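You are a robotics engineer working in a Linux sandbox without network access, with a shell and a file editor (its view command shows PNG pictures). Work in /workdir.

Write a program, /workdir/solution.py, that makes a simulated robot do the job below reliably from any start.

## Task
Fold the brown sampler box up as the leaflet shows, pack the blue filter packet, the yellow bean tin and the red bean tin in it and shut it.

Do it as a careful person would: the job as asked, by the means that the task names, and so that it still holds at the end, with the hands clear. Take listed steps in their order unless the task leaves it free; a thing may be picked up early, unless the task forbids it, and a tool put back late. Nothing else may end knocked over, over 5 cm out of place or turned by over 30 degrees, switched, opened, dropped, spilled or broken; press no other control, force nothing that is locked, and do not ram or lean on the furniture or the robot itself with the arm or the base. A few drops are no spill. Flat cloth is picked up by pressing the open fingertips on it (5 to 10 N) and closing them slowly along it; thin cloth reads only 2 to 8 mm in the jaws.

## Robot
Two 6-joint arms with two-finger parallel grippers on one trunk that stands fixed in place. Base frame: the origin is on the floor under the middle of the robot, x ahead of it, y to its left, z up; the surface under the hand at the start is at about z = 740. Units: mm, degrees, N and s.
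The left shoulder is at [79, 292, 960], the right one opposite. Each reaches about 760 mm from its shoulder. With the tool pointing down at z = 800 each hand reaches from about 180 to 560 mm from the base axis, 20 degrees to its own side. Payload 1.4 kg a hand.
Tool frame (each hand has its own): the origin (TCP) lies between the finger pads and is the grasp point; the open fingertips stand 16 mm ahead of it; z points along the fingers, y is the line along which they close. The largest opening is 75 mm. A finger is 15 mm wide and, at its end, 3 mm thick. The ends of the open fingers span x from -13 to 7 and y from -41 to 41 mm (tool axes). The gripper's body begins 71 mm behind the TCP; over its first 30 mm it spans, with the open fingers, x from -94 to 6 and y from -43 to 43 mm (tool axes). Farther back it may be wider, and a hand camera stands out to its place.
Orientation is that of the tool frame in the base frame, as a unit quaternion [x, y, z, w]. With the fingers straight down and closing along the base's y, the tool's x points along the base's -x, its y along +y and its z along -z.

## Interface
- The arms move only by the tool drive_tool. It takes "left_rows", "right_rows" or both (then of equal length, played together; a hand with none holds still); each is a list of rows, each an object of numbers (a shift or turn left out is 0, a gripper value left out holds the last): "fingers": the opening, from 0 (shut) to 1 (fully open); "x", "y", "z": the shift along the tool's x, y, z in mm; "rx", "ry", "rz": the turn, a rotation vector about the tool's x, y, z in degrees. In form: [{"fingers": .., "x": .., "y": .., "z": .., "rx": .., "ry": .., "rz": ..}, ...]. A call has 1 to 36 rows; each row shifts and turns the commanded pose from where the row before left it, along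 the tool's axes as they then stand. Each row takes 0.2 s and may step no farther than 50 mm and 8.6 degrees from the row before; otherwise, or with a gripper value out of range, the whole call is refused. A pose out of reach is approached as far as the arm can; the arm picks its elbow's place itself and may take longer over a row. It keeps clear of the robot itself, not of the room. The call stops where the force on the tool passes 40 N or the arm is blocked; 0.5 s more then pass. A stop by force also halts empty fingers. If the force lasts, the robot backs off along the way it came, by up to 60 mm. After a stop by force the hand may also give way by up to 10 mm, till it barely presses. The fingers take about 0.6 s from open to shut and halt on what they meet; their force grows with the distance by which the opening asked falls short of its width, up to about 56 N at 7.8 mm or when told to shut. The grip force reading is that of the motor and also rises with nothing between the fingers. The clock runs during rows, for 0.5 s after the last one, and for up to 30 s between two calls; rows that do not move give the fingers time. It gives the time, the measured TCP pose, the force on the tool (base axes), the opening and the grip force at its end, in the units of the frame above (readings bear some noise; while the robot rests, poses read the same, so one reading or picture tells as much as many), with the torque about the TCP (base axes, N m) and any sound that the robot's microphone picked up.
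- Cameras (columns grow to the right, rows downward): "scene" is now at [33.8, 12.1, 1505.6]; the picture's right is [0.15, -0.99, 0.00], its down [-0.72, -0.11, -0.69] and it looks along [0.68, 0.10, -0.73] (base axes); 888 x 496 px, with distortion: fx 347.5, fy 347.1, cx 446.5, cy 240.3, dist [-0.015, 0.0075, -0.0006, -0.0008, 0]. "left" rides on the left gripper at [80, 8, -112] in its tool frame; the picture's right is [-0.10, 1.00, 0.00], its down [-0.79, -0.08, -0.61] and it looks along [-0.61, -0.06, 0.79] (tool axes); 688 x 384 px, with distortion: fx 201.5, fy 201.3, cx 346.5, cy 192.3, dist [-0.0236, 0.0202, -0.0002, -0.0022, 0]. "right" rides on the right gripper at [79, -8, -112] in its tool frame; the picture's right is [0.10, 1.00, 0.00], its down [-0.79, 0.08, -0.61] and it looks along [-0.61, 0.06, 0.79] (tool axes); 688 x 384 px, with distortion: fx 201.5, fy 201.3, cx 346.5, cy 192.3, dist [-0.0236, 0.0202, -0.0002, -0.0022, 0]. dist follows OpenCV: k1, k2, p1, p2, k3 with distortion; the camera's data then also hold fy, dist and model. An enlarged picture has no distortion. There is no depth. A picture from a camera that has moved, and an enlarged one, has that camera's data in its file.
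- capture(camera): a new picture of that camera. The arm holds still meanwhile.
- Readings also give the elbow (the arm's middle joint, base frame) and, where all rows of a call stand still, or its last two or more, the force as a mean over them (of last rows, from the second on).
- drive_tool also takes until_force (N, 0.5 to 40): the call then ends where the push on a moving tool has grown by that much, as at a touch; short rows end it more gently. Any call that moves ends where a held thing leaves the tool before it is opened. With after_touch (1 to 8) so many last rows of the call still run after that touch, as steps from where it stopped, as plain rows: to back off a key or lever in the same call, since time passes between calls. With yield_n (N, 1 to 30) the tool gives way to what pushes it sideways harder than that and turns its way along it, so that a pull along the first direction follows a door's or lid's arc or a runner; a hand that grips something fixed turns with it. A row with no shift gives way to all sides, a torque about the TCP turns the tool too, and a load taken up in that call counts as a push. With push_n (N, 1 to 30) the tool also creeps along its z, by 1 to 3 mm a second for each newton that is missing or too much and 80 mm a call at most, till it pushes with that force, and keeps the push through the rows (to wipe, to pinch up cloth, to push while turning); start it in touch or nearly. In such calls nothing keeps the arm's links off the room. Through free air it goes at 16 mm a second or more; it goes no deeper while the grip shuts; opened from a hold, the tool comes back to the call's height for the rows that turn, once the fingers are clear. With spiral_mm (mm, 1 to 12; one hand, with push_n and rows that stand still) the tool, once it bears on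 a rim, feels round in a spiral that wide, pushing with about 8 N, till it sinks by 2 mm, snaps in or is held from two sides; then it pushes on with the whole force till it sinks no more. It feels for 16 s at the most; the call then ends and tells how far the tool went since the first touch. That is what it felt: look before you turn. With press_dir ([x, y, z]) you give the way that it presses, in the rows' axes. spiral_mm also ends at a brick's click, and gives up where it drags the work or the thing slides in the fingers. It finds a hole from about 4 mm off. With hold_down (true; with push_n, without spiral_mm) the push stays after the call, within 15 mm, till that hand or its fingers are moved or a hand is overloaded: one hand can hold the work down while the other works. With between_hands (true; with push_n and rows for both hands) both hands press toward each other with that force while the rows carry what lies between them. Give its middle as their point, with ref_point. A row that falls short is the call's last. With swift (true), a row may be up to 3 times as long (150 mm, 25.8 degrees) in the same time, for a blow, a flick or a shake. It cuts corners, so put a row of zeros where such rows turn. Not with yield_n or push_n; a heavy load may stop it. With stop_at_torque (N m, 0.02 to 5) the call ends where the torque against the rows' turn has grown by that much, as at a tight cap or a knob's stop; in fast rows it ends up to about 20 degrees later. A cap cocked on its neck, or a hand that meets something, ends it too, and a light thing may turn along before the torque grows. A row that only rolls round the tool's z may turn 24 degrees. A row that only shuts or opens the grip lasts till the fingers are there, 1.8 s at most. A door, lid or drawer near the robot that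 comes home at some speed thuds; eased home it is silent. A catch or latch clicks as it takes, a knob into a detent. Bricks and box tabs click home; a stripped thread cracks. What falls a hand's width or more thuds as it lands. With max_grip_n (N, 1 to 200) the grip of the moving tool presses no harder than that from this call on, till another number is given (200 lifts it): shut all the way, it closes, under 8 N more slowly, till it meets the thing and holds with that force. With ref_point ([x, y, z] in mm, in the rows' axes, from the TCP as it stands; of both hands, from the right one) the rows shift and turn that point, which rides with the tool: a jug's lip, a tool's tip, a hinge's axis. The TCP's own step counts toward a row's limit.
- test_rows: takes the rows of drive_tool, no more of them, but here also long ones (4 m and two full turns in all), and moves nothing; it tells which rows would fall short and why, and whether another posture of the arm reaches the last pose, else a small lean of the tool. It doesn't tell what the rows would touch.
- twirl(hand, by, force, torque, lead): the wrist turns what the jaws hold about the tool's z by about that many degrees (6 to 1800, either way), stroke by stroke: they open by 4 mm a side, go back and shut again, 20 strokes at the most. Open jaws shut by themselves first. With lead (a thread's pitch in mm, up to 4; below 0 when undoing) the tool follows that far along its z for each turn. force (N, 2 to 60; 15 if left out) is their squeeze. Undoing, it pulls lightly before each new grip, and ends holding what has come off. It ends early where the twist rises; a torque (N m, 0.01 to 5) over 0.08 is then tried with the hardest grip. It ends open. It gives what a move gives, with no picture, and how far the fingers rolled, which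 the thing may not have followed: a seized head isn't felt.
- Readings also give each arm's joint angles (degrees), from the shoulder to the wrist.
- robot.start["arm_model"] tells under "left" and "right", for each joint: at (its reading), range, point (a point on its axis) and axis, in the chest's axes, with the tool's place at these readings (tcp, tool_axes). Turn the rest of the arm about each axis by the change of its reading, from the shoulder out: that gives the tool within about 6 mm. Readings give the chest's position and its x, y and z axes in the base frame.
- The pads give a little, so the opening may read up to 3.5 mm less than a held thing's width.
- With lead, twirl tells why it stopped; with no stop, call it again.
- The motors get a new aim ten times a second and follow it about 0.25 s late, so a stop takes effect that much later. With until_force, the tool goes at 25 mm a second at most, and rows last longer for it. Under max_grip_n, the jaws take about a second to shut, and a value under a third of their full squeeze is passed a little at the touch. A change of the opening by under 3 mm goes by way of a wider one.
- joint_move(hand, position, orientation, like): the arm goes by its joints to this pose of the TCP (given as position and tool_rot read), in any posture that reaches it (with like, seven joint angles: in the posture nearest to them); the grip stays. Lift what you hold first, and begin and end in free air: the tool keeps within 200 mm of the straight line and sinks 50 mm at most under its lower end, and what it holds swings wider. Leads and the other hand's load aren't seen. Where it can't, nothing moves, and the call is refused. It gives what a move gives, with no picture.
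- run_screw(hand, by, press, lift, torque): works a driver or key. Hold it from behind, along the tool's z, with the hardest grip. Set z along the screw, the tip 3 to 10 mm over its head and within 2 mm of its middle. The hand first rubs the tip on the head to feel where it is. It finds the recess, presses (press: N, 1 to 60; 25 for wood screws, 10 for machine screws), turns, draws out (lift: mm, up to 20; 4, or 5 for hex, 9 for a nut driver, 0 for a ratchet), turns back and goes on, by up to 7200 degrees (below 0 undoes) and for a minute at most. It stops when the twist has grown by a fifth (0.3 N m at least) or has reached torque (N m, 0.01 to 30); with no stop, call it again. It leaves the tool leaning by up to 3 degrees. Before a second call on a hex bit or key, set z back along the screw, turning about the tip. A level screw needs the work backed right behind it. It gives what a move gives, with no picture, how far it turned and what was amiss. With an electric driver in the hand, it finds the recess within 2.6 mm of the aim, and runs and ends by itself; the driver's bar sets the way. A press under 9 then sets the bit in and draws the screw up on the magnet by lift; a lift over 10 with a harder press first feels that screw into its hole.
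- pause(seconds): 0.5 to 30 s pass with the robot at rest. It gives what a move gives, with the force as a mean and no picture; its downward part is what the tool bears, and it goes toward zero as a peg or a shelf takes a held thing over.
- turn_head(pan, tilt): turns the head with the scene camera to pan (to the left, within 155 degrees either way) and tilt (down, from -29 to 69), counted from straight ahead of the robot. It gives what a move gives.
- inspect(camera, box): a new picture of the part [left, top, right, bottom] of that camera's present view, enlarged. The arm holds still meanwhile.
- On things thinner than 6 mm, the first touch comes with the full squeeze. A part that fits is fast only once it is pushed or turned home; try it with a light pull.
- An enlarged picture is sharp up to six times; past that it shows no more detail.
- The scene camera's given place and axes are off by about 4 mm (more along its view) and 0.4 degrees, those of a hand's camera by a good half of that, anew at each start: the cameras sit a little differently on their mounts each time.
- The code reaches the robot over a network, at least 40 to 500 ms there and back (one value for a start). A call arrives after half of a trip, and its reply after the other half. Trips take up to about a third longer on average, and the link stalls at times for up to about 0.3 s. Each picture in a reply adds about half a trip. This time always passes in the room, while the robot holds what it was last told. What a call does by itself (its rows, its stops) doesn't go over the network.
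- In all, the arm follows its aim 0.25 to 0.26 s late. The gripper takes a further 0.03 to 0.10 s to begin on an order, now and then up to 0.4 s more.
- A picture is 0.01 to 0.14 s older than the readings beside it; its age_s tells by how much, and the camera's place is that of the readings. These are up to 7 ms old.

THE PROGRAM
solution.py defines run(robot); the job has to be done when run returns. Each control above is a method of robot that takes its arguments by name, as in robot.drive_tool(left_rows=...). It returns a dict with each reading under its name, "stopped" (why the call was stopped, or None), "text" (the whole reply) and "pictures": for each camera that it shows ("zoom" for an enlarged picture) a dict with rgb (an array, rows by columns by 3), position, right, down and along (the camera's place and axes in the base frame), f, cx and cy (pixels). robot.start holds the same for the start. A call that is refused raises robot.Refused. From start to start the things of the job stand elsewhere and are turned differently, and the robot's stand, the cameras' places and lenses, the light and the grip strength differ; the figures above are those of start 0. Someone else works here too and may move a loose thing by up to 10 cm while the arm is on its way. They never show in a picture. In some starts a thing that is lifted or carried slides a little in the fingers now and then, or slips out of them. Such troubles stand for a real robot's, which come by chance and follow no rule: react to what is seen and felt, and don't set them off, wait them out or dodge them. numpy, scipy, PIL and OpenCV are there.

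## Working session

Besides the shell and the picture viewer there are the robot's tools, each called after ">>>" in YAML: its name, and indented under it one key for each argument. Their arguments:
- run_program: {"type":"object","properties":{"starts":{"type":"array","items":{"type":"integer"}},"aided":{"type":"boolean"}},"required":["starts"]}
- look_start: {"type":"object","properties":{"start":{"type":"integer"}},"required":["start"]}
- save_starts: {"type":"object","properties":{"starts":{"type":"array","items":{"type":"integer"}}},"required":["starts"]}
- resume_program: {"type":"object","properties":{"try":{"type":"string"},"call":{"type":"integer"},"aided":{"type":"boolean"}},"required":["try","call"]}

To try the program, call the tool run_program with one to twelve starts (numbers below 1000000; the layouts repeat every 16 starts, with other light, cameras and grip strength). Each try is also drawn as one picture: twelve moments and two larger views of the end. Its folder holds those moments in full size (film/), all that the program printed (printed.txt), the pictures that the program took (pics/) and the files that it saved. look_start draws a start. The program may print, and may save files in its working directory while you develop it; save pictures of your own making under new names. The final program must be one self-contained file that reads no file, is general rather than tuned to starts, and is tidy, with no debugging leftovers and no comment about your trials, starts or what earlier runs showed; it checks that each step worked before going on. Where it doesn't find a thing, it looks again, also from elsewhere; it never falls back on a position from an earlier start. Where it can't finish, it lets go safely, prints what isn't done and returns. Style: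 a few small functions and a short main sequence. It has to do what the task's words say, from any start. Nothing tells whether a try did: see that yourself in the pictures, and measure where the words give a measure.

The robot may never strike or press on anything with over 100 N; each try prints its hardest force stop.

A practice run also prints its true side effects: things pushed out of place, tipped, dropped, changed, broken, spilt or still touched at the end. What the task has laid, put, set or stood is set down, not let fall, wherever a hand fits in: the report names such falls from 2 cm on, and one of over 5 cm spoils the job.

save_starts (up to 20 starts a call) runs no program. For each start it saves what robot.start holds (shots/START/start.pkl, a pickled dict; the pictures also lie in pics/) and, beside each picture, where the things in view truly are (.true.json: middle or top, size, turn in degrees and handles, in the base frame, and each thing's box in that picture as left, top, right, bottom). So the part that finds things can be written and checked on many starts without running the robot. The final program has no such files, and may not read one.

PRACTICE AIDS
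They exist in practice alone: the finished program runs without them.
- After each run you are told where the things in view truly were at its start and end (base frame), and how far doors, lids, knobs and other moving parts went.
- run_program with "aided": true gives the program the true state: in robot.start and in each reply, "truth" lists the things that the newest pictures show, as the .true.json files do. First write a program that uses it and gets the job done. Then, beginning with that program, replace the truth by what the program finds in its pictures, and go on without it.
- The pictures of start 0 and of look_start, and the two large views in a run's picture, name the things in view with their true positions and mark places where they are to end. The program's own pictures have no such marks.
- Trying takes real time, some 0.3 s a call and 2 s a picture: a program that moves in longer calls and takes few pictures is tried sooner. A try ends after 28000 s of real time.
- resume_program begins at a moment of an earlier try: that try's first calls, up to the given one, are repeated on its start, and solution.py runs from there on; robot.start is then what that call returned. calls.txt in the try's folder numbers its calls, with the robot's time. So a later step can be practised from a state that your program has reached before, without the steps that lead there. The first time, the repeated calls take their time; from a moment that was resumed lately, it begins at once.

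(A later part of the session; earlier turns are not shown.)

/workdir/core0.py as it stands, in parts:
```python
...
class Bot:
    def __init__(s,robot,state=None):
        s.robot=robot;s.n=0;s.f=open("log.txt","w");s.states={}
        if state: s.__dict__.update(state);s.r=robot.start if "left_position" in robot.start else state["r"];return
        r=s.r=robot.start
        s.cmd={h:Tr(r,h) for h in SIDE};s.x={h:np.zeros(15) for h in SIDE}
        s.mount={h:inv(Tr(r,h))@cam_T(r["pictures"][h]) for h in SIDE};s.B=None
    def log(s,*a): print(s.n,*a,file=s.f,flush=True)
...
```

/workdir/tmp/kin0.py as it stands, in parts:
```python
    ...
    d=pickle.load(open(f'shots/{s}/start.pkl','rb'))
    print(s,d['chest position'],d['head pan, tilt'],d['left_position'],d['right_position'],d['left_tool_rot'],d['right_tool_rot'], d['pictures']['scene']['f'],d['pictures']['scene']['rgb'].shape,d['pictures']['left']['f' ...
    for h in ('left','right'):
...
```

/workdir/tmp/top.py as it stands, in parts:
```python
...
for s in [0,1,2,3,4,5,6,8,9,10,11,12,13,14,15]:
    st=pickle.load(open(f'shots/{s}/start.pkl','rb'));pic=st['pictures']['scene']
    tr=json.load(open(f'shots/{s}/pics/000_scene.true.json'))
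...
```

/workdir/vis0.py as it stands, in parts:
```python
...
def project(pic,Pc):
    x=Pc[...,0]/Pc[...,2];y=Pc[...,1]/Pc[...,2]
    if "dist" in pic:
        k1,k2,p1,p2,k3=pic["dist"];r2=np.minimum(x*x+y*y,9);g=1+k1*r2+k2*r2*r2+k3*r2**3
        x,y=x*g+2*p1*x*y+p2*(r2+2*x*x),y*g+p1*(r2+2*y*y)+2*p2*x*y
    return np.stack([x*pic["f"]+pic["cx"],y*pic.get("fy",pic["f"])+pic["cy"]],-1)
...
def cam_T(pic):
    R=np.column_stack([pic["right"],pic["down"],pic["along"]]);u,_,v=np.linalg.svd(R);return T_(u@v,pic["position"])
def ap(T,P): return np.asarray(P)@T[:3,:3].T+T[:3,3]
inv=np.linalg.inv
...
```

View /workdir/runs/050_start6/film.png

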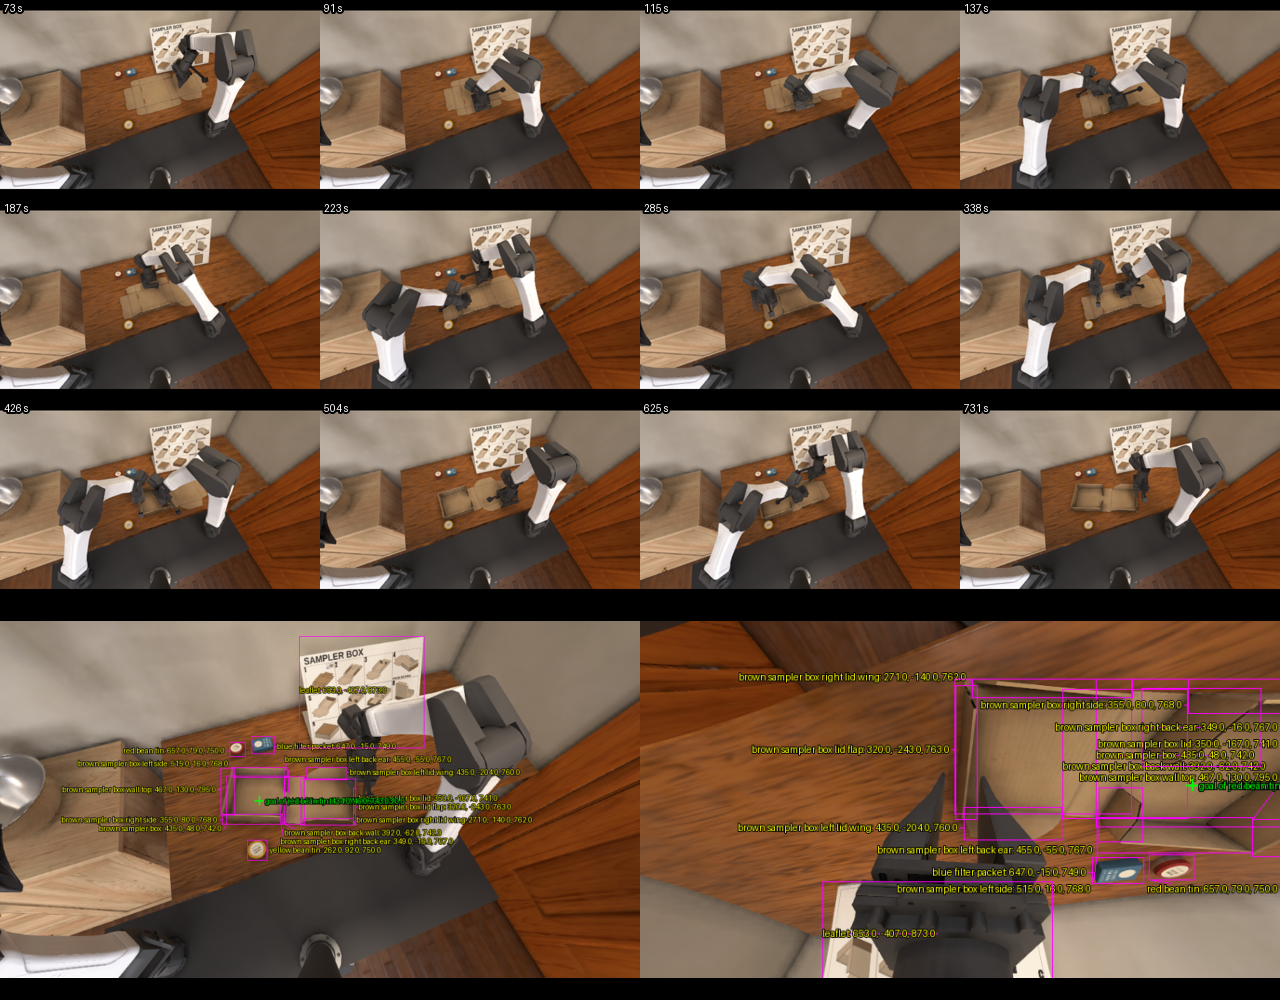

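View /workdir/runs/002_start0/pics/003_zoom.png

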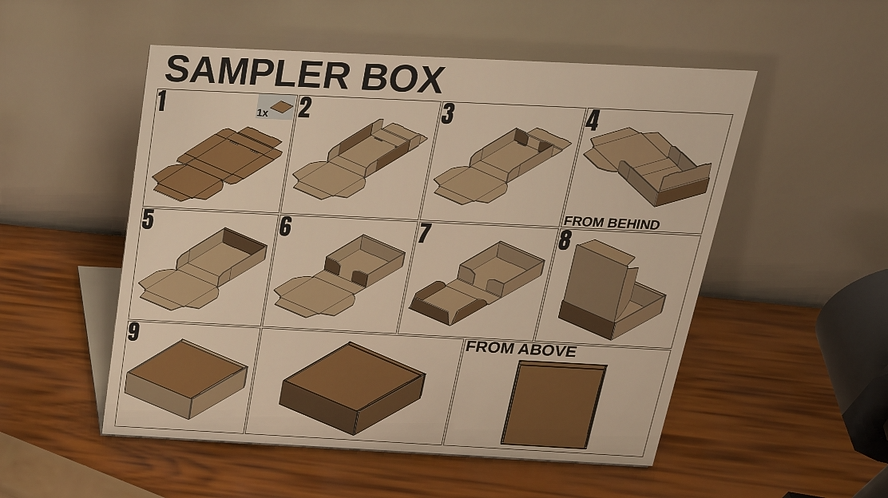

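```bash
cd /workdir; cat runs/050_start6/printed.txt | cut -c1-400 | head -30; python3 - <<'E'
import json,glob
f=sorted(glob.glob('runs/050_start6/pics/*.json'))[-1]
print(f)
d=json.load(open(f));print({k:(v if k!='truth' else None) for k,v in d.items()})
for t in d.get('truth',[]): print(t)
E
ls shots/6 shots/6/pics
```

```text
runs/050_start6/pics/451_zoom.json
{'position': [221.8, -215.6, 962.1], 'right': [0.2536, 0.9671, -0.0174], 'down': [0.7674, -0.1901, 0.6123], 'along': [0.5889, -0.1686, -0.7904], 'f': 316.1, 'cx': 343.8, 'cy': 193.0, 'age_s': 0.082}
shots/6:
pics
start.pkl

shots/6/pics:
000_left.json
000_left.png
000_left.true.json
000_right.json
000_right.png
000_right.true.json
000_scene.json
000_scene.png
000_scene.true.json
```

```bash
cd /workdir; ls -la --time-style=full-iso runs/005_start0 runs/005_start4 runs/004_start0| cut -c30-120; ls -la --time-style=full-iso runs/005_start0/pics | sed -n '4,6p;$p' | cut -c30-120;  ls -la --time-style=full-iso runs/005_start4/pics | sed -n '4,6p;$p' | cut -c30-120; ps aux --sort=-%cpu | head -8 | cut -c1-150; nproc; free -m; head -c 1500 runs/050_start6/calls.txt
```

```text
4096 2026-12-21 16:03:51.388030937 +0000 .
4096 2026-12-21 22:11:40.499491705 +0000 ..
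 776 1970-01-01 00:00:00.000000000 +0000 calls.txt
4096 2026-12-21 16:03:51.364030937 +0000 film
3265 1970-01-01 00:00:00.000000000 +0000 film.png
4096 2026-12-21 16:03:40.427485012 +0000 pics
3982 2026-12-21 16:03:33.569617935 +0000 printed.txt
2677 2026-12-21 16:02:33.885027748 +0000 solution.py



 4096 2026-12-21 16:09:43.296043066 +0000 .
 4096 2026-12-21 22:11:40.499491705 +0000 ..
 1684 1970-01-01 00:00:00.000000000 +0000 calls.txt
 4096 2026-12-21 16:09:43.244043064 +0000 film
87216 1970-01-01 00:00:00.000000000 +0000 film.png
81223 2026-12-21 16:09:28.864042568 +0000 log.pkl
 4096 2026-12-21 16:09:24.140807901 +0000 pics
 5896 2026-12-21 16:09:28.788042566 +0000 printed.txt
 4228 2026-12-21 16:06:12.423266228 +0000 solution.py



 4096 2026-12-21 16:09:33.728042736 +0000 .
 4096 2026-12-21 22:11:40.499491705 +0000 ..
 1674 1970-01-01 00:00:00.000000000 +0000 calls.txt
 4096 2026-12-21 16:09:33.680042734 +0000 film
42638 1970-01-01 00:00:00.000000000 +0000 film.png
81371 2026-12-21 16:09:19.124042233 +0000 log.pkl
 4096 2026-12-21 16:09:15.050446210 +0000 pics
 5938 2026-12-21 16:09:19.060042230 +0000 printed.txt
 4228 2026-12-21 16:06:12.585883178 +0000 solution.py
77 1970-01-01 00:00:00.000000000 +0000 000_left.json
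42 1970-01-01 00:00:00.000000000 +0000 000_left.png
75 1970-01-01 00:00:00.000000000 +0000 000_right.json
59 1970-01-01 00:00:00.000000000 +0000 104_left.png
76 1970-01-01 00:00:00.000000000 +0000 000_left.json
07 1970-01-01 00:00:00.000000000 +0000 000_left.png
77 1970-01-01 00:00:00.000000000 +0000 000_right.json
05 1970-01-01 00:00:00.000000000 +0000 102_left.png
USER       PID %CPU %MEM    VSZ   RSS TTY      STAT START   TIME COMMAND
root         1  0.3  0.3  67444 13040 ?        S<Ll 15:52   1:30 /process_api --firecracker-init --addr 0.0.0.0:2024 --max-ws-buffer-size 32768 --bloc
root      6110  0.1  0.0      0     0 ?        I    22:55   0:00 [kdamond.0]
root      4744  0.0  0.0      0     0 ?        I    19:52   0:01 [kworker/1:0-mm_percpu_wq]
root        15  0.0  0.0      0     0 ?        I    15:52   0:02 [rcu_preempt]
root      5858  0.0  0.0      0     0 ?        I    22:14   0:00 [kworker/0:1-events]
root        38  0.0  0.0      0     0 ?        S    15:52   0:02 [kcompactd0]
2
               total        used        free      shared  buff/cache   available
Mem:            3987         216        3865          13          57        3770
Swap:              0           0           0
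1 2.8 s drive_tool
2 4.3 s turn_head
3 4.6 s capture
4 5.0 s inspect
5 5.4 s inspect
6 7.0 s drive_tool
7 10.4 s drive_tool
8 10.7 s capture
9 13.1 s drive_tool
10 13.3 s capture
11 17.2 s drive_tool
12 17.5 s capture
13 19.7 s drive_tool
14 20.0 s capture
15 22.5 s drive_tool
16 22.8 s capture
17 25.7 s drive_tool
18 26.0 s capture
19 28.9 s drive_tool
20 29.2 s capture
21 31.4 s drive_tool
22 31.7 s capture
23 34.2 s drive_tool
24 34.5 s capture
25 37.6 s drive_tool
26 37.9 s capture
27 42.7 s drive_tool
28 45.9 s drive_tool
29 46.2 s capture
30 49.5 s drive_tool
31 49.8 s capture
32 52.5 s drive_tool
33 52.7 s capture
34 56.9 s drive_tool
35 57.1 s capture
36 59.4 s drive_tool
37 59.7 s capture
38 62.1 s drive_tool
39 62.4 s capture
40 65.3 s drive_tool
41 65.6 s capture
42 68.2 s drive_tool
43 68.5 s capture
44 71.2 s drive_tool
45 71.5 s capture
46 73.8 s drive_tool
47 74.0 s capture
48 76.1 s drive_tool
49 77.5 s drive_tool
50 79.3 s joint_move
51 80.7 s drive_tool
52 82.1 s drive_tool
53 83.0 s drive_tool
54 84.6 s drive_tool
55 90.4 s drive_tool
56 92.4 s drive_tool
57 94.2 s drive_tool
58 95.4 s drive_tool
59 95.6 s inspect
60 96.9 s joint_move
61 98.3 s drive_tool
62 99.7 s drive_tool
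63 100.7 s drive_tool
64 102.3 s drive_tool
65 108.0 s drive_tool
66 110.0 s drive_tool
67 112.0 s drive_tool
68 113.2 s drive_tool
69 113.5 s inspect
70 114.9 s joint_move
71 116.5 s drive_tool
72 118.7 s drive_tool
73 121.1 s drive_tool
74 122.1 s drive_tool
75 123.7 s drive_tool
76 
```

```bash
cd /workdir; ls runs/050_start6/pics | head -8; python3 - <<'E'
import json
for t in json.load(open('shots/6/pics/000_scene.true.json')) if isinstance(json.load(open('shots/6/pics/000_scene.true.json')),list) else json.load(open('shots/6/pics/000_scene.true.json')).get('things',[]): print(str(t)[:420])
E
```

```text
076_zoom.json
076_zoom.png
089_zoom.json
089_zoom.png
099_zoom.json
099_zoom.png
114_zoom.json
114_zoom.png
{'name': 'brown sampler box', 'centre': [429.0, -128.0, 741.0], 'size': [173.0, 183.0, 3.0], 'yaw': 177.0, 'tilt': 0, 'foot_top_z': [740.0, 743.0], 'box': [480, 213, 560, 288]}
{'name': 'blue filter packet', 'centre': [647.0, -15.0, 749.0], 'size': [52.0, 72.0, 18.0], 'yaw': -3.0, 'tilt': 0, 'foot_top_z': [740.0, 758.0], 'box': [467, 162, 496, 184]}
{'name': 'brown sampler box inside', 'top': [429.0, -130.0, 743.0], 'size': [146.0, 146.0], 'yaw': 177.0}
{'name': 'yellow bean tin', 'centre': [262.0, 92.0, 750.0], 'size': [54.0, 54.0, 20.0], 'yaw': 103.0, 'tilt': 0, 'foot_top_z': [740.0, 760.0], 'box': [408, 288, 433, 315]}
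{'name': 'red bean tin', 'centre': [657.0, 79.0, 750.0], 'size': [54.0, 54.0, 20.0], 'yaw': -140.0, 'tilt': 0, 'foot_top_z': [740.0, 760.0], 'box': [445, 157, 457, 176]}
{'name': 'brown sampler box right side', 'centre': [316.0, -122.0, 741.0], 'moves': 'turns', 'axis': [0.06, 1.0, 0.0], 'pivot': [343.0, -123.0, 741.0], 'now': 0.0, 'shut_open': [90.0, 0.0], 'box': [477, 274, 558, 309]}
{'name': 'brown sampler box right back ear', 'centre': [310.0, -239.0, 741.0], 'handles': [[313.0, -262.0, 741.0]], 'moves': 'turns', 'axis': [-1.0, 0.06, 0.0], 'pivot': [311.0, -210.0, 741.0], 'now': 0.0, 'shut_open': [90.0, 0.0], 'box': [557, 287, 584, 311]}
{'name': 'brown sampler box back wall', 'centre': [423.0, -246.0, 741.0], 'moves': 'turns', 'axis': [-1.0, 0.06, 0.0], 'pivot': [424.0, -220.0, 741.0], 'now': -0.0, 'shut_open': [90.0, 0.0], 'box': [559, 224, 583, 291]}
{'name': 'brown sampler box right front ear', 'centre': [323.0, -5.0, 741.0], 'handles': [[329.0, 18.0, 741.0]], 'moves': 'turns', 'axis': [1.0, -0.06, 0.0], 'pivot': [321.0, -34.0, 741.0], 'now': -0.0, 'shut_open': [90.0, 0.0], 'box': [452, 271, 481, 295]}
{'name': 'brown sampler box front wall', 'centre': [436.0, -10.0, 741.0], 'moves': 'turns', 'axis': [1.0, -0.06, 0.0], 'pivot': [434.0, -37.0, 741.0], 'now': -0.0, 'shut_open': [90.0, 0.0], 'box': [456, 210, 488, 274]}
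{'name': 'brown sampler box left side', 'centre': [542.0, -135.0, 741.0], 'moves': 'turns', 'axis': [-0.06, -1.0, 0.0], 'pivot': [516.0, -133.0, 741.0], 'now': 0.0, 'shut_open': [90.0, 0.0], 'box': [489, 197, 559, 224]}
{'name': 'brown sampler box left back ear', 'centre': [535.0, -252.0, 741.0], 'handles': [[524.0, -274.0, 741.0]], 'moves': 'turns', 'axis': [-1.0, 0.06, 0.0], 'pivot': [538.0, -223.0, 741.0], 'now': 0.0, 'shut_open': [90.0, 0.0], 'box': [559, 207, 583, 226]}
{'name': 'brown sampler box right lid wing', 'centre': [313.0, -357.0, 741.0], 'handles': [[296.0, -368.0, 741.0]], 'moves': 'turns', 'axis': [0.06, 1.0, 0.0], 'pivot': [334.0, -355.0, 741.0], 'now': 0.0, 'shut_open': [90.0, 0.0], 'box': [585, 289, 657, 319]}
{'name': 'brown sampler box inner wall', 'centre': [439.0, 49.0, 741.0], 'handles': [[440.0, 67.0, 741.0]], 'moves': 'turns', 'axis': [1.0, -0.06, 0.0], 'pivot': [438.0, 23.0, 741.0], 'now': -0.0, 'shut_open': [90.0, 0.0], 'box': [433, 209, 465, 269]}
{'name': 'brown sampler box wall top', 'centre': [438.0, 20.0, 741.0], 'moves': 'turns', 'axis': [1.0, -0.06, 0.0], 'pivot': [437.0, 16.0, 741.0], 'now': -0.0, 'shut_open': [90.0, 0.0], 'box': [454, 210, 467, 269]}
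{'name': 'brown sampler box lid', 'centre': [416.0, -359.0, 741.0], 'moves': 'turns', 'axis': [-1.0, 0.06, 0.0], 'pivot': [421.0, -273.0, 741.0], 'now': 0.0, 'shut_open': [90.0, 0.0], 'box': [582, 233, 660, 302]}
```

```bash
cd /workdir; ls shots; python3 - <<'E'
import json,numpy as np,glob,pickle
for s in range(16):
    try: 
        T={}
        for c in ("scene","left","right"):
            d=json.load(open(f'shots/{s}/pics/000_{c}.true.json'))
            d=d if isinstance(d,list) else d['things']
            for t in d: T[t['name']]=t
    except Exception as e: print(s,e);continue
    o=f"{s:2d} "
    for n in ("brown sampler box","blue filter packet","yellow bean tin","red bean tin","leaflet"):
        if n in T:
            c=T[n]['centre'];o+=f"| {n[:3]} {c[0]:.0f},{c[1]:.0f}"
            if n[:3] in("blu","lea","bro"): o+=f" y{T[n]['yaw']:.0f}"
            if n[:3] in("blu","yel","red"): o+=f" L{np.hypot(c[0]-60,c[1]-300):.0f} R{np.hypot(c[0]-60,c[1]+300):.0f}"
        else: o+=f"| {n[:3]} -"
    print(o,[n for n in T if 'box' not in n and n not in("blue filter packet","yellow bean tin","red bean tin","leaflet")])
E
cat tmp/mont.py; python3 tmp/mont.py 3 666 $(for s in 0 1 2 3 4 5 6 8 9 10 11 12 13 14 15; do echo shots/$s/pics/000_scene.png; done); grep -l "drag(b" runs/*/solution.py | head -3; grep -n "drag" e*.py | head
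```

```text
0
1
10
11
12
13
14
15
2
3
4
5
6
8
9
 0 | bro 498,-94 y160| blu 612,196 y-138 L562 R742| yel 403,151 L374 R567| red 701,77 L679 R744| lea - []
 1 | bro 494,-131 y155| blu 517,203 y-158 L467 R680| yel 377,123 L363 R529| red 712,174 L664 R806| lea - []
 2 | bro 390,-216 y-175| blu 563,48 y-23 L563 R612| yel 298,60 L338 R432| red 442,153 L409 R593| lea - []
 3 | bro 377,-251 y153| blu 502,27 y120 L520 R550| yel 403,25 L440 R473| red 424,192 L380 R612| lea 674,-310 y-94 []
 4 | bro 453,-129 y-171| blu 604,277 y0 L544 R793| yel 498,206 L448 R669| red 607,127 L574 R694| lea - []
 5 | bro 375,-151 y173| blu 500,128 y-45 L472 R614| yel 361,109 L356 R508| red 603,160 L561 R712| lea - []
 6 | bro 429,-128 y177| blu 647,-15 y-3 L666 R653| yel 262,92 L290 R441| red 657,79 L637 R707| lea - []
7 [Errno 2] No such file or directory: 'shots/7/pics/000_scene.true.json'
 8 | bro 452,-92 y142| blu 680,117 y70 L646 R747| yel 563,219 L509 R723| red 432,173 L393 R602| lea - []
 9 | bro 370,-31 y152| blu 227,332 y-118 L170 R654| yel 529,209 L478 R692| red 225,161 L216 R490| lea - []
10 | bro 314,-264 y156| blu 545,106 y-144 L522 R633| yel 235,114 L255 R449| red 478,-42 L540 R491| lea - []
11 | bro 508,17 y168| blu 741,184 y130 L691 R835| yel 483,330 L424 R759| red 691,287 L631 R862| lea - []
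12 | bro 425,-200 y-176| blu 542,58 y-2 L539 R600| yel 374,129 L358 R532| red 466,146 L434 R603| lea - []
13 | bro 422,-241 y164| blu 451,220 y8 L399 R651| yel 463,128 L438 R588| red 625,106 L597 R696| lea - []
14 | bro 427,-142 y-171| blu 635,81 y16 L615 R690| yel 466,166 L428 R618| red 603,188 L554 R730| lea - []
15 | bro 455,-279 y162| blu 589,167 y-114 L545 R706| yel 455,151 L422 R600| red 444,31 L469 R507| lea - []
import cv2, numpy as np, sys
cols=int(sys.argv[1]); w=int(sys.argv[2])
ims=[]
for f in sys.argv[3:]:
    i=cv2.imread(f); i=cv2.resize(i,(w,int(w*0.5586)),interpolation=cv2.INTER_AREA)
    g=np.clip((i/255.)**0.75*255,0,255).astype('u1')
    cv2.putText(g,f.split('/')[-1][:-4],(4,16),0,.55,(0,255,0),1); ims.append(g)
while len(ims)%cols: ims.append(ims[0]*0)
cv2.imwrite('/workdir/tmp/a.png',np.vstack([np.hstack(ims[i:i+cols]) for i in range(0,len(ims),cols)]))
runs/021_start6/solution.py
runs/022_start6/solution.py
runs/023_start6/solution.py
e5.py:3:    drag(b,"right",T_(np.eye(3),[385,-150,740]))
e5.py:4:    b.mark("dragged")
```

View /workdir/tmp/a.png

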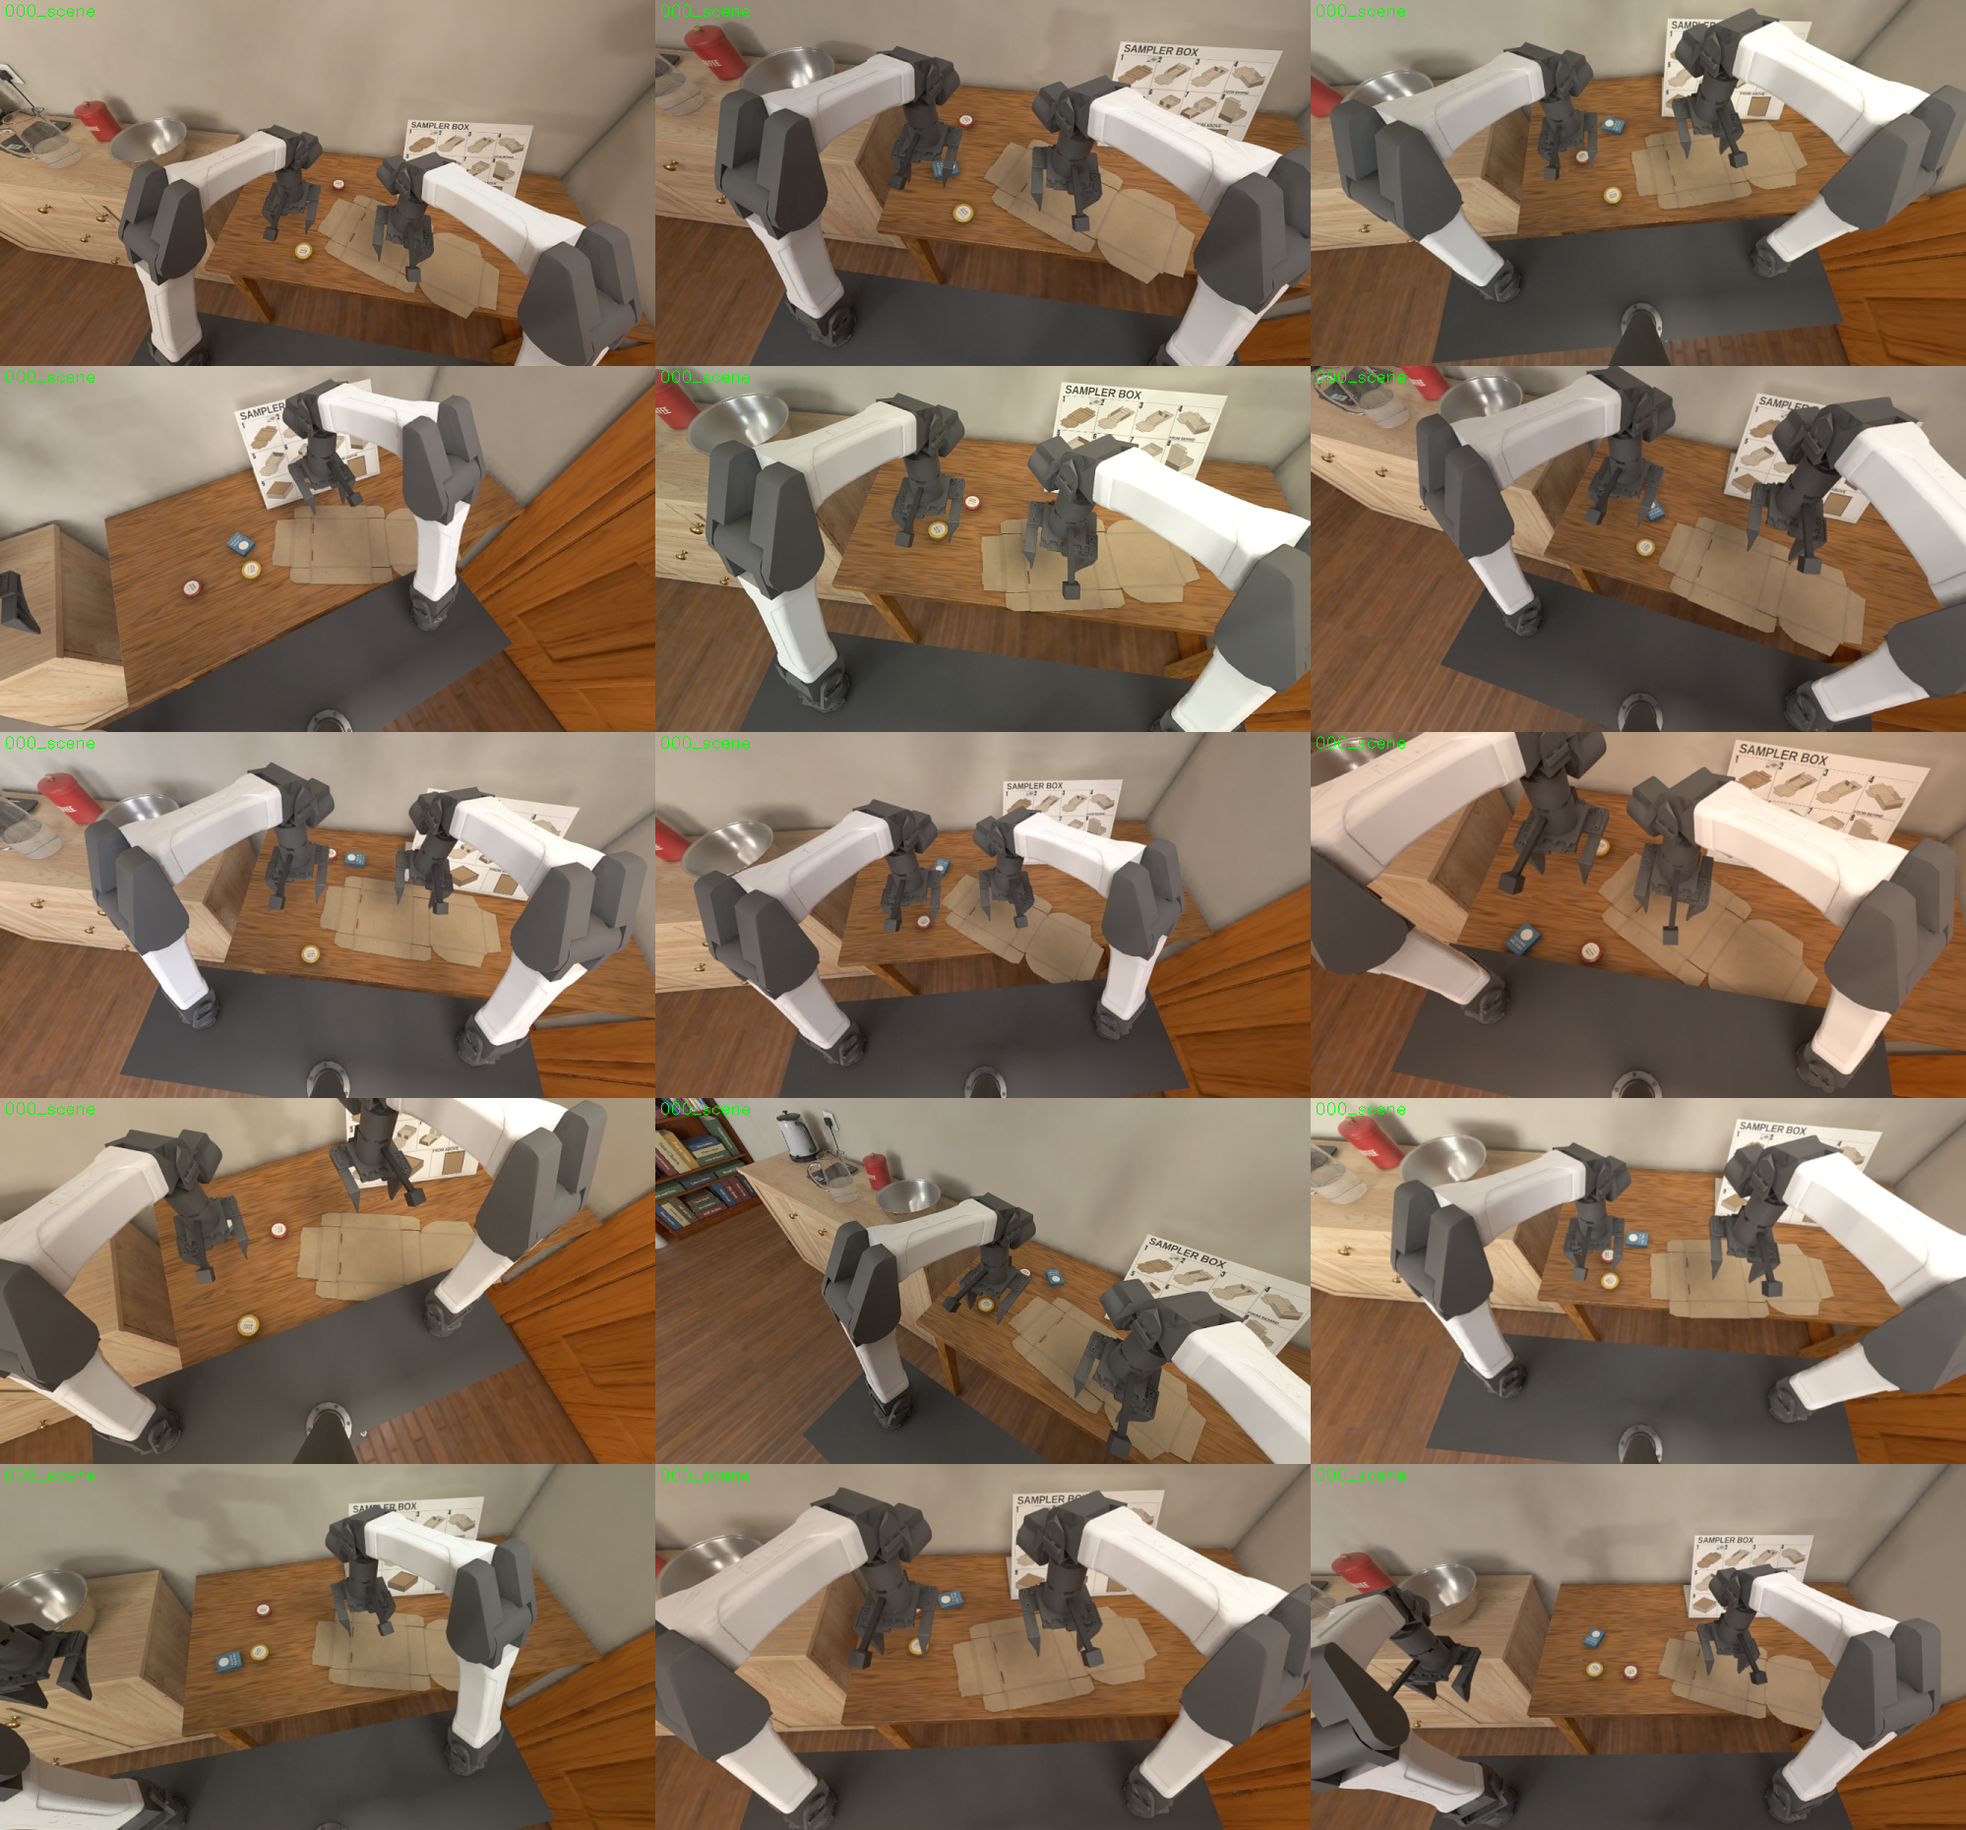

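```bash
cd /workdir; sed -n 254,262p core0.py; cat e5.py | head -8; head -12 runs/021_start6/log.txt | cut -c1-170; grep -n "cal" runs/006_start6/log.txt | cut -c1-250; python3 - <<'E'
from vis0 import *
ims=[]
for s in (0,1,2,3,4,5,6,8,9,10,11,12,13,14,15):
    st=pickle.load(open(f'shots/{s}/start.pkl','rb'));p=st['pictures']['scene']
    X,Y=np.meshgrid(np.arange(950,50,-3),np.arange(600,-900,-3),indexing='ij')
    uv=project(p,ap(inv(cam_T(p)),np.stack([X,Y,0*X+740],-1))).astype('f4')
    im=cv2.remap(p['rgb'][...,::-1],uv[...,0],uv[...,1],1)
    for x in range(100,950,100): cv2.line(im,(0,(950-x)//3),(12,(950-x)//3),(0,255,0))
    for y in range(-800,600,100): cv2.line(im,((600-y)//3,290-10*(y==0)),((600-y)//3,300),(0,255,0))
    cv2.putText(im,str(s),(20,20),0,.6,(0,255,0),2);ims.append(im)
    print(s,st['left_position'],st['right_position'],st['head pan, tilt'],end=';')
ims.append(ims[0]*0)
cv2.imwrite('tmp/a.png',np.vstack([np.hstack(ims[i:i+4]) for i in range(0,16,4)]))
E
```

```text
def drag(b,h,goal,at=(0,-80)):
    P=lambda B:B@hand(T_(rz(np.pi),[*at,0]),1,(0,2.8),0)
    b.go(**{h:[W(up(P(b.B),40),w=75),up(P(b.B),7)]})
    T=land(b,h,P(b.B));dz=T[2,3]-P(b.B)[2,3]
    b.go(**{h:W(T,(0,0,-12))})
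    b.go(**{h:W(up(P(goal),dz),(0,0,-12))},step=15,turn=4,tag="drag")
    b.go(**{h:[up(P(goal),dz),up(P(goal),50)]});b.B=goal
    retruth(b,peek(b,h))
def resync(b,h):
def run(robot):
    b=Bot(robot,STATE)
    drag(b,"right",T_(np.eye(3),[385,-150,740]))
    b.mark("dragged")
    fold(b,"right","rs",-86.5,-30,180,53,1)
    b.go(right=hand(crease(b,86.5,-30,0),-1,(0,90),0),step=40)
    fold(b,"right","ls",86.5,-30,0,53,-1)
49  r tip [  0.6 -80.4  12. ] err [ 0.6 -0.4  2.2] 0.3 F [-0.4  0.5  1.2] w 75.1 g 0.0 
50 land r tip [  0.7 -79.9   1.5] err [0.7 0.1 1.7] 0.3 F [-0.5  0.4  0.8] w 75.1 g 0.0 
51 land r tip [  0.5 -79.8  -0.2] err [0.5 0.2 2. ] 0.3 F [-1.3 -0.6  2. ] w 75.1 g 0.1 
52 land r tip [  1.1 -79.8   0.3] err [1.1 0.2 4.5] 0.2 F [-1.4 -0.5  7.1] w 75.0 g 0.1 
53  r tip [  2.1 -78.6   1.1] err [2.1 1.4 0.8] 0.3 F [ 1.1  0.1 12.5] w 75.0 g 0.1 
54 drag r tip [ -7.3 -83.7   5.5] err [31.1 20.2  5.2] 7.6 F [ 5.6  5.2 16.1] w 74.0 g 0.0 
55  r tip [ -39.3 -103.3   53.1] err [-0.9  0.6  0.3] 0.5 F [ 0.5  0.  -2. ] w 74.9 g 0.1 
56    SEE   | [29. 11.  2.] -2 0
56 MARK dragged
57 above r tip [-110.8  -30.    10.3] err [-0.8 -0.   1.9] 0.4 F [-0.   0.5  1.5] w 74.9 g 0.0 
58 land r tip [-110.5  -30.5   -0.4] err [-0.5 -0.5  1.2] 0.4 F [1.  0.7 4. ] w 74.9 g 0.1 
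59 land r tip [-109.9  -30.1   -0. ] err [ 0.1 -0.1  3.5] 0.4 F [-1.   0.3 10.5] w 74.9 g 0.0 
15:26 cal left [-0.5 -0.8  0.2 -1.  -0.8  1.5 -2.7  0.8 -4.9  2.7  0.3 -0.2  0.1 -0.  -0. ] [0.3 0.6 1.6 0.7 0.5 1. ]
27:47 cal right [-0.5 -1.5  1.2 -0.7 -0.7  1.4  3.7  0.2 -3.5 -0.2  0.7 -2.1  0.   0.1  0. ] [0.8 0.5 0.8 1.9 1.5 0.8]
29:48 MARK cal
0 [362.0, 160.4, 951.8] [319.1, -99.8, 951.9] [8.6, 46.7];1 [349.6, 184.0, 952.1] [320.1, -96.0, 952.3] [8.0, 56.9];2 [309.0, 127.1, 951.8] [288.1, -169.4, 1000.5] [-5.1, 64.7];3 [366.8, 463.6, 950.5] [377.8, -215.4, 953.3] [-27.0, 60.6];4 [357.5, 169.0, 952.0] [321.1, -92.7, 952.0] [7.6, 58.8];5 [301.1, 146.7, 1001.4] [299.6, -147.2, 1020.8] [17.2, 63.6];6 [313.8, 113.5, 995.5] [359.5, -163.8, 952.3] [6.4, 60.7];8 [308.7, 126.6, 983.7] [323.6, -81.8, 952.0] [-4.9, 58.9];9 [275.1, 189.0, 1020.9] [273.5, -9.2, 951.9] [9.8, 64.5];10 [323.5, 86.6, 951.8] [314.2, -239.1, 1005.7] [-20.9, 67.4];11 [319.8, 233.3, 994.7] [267.6, -58.9, 994.7] [32.9, 47.7];12 [311.2, 125.4, 951.7] [288.2, -167.0, 1004.3] [4.6, 62.5];13 [275.4, 441.6, 1012.8] [362.5, -156.4, 952.2] [-10.5, 59.1];14 [305.7, 134.9, 1015.0] [299.8, -147.3, 1005.6] [-2.2, 58.3];15 [274.1, 444.6, 951.7] [335.7, -207.8, 953.0] [-0.4, 53.6];
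```

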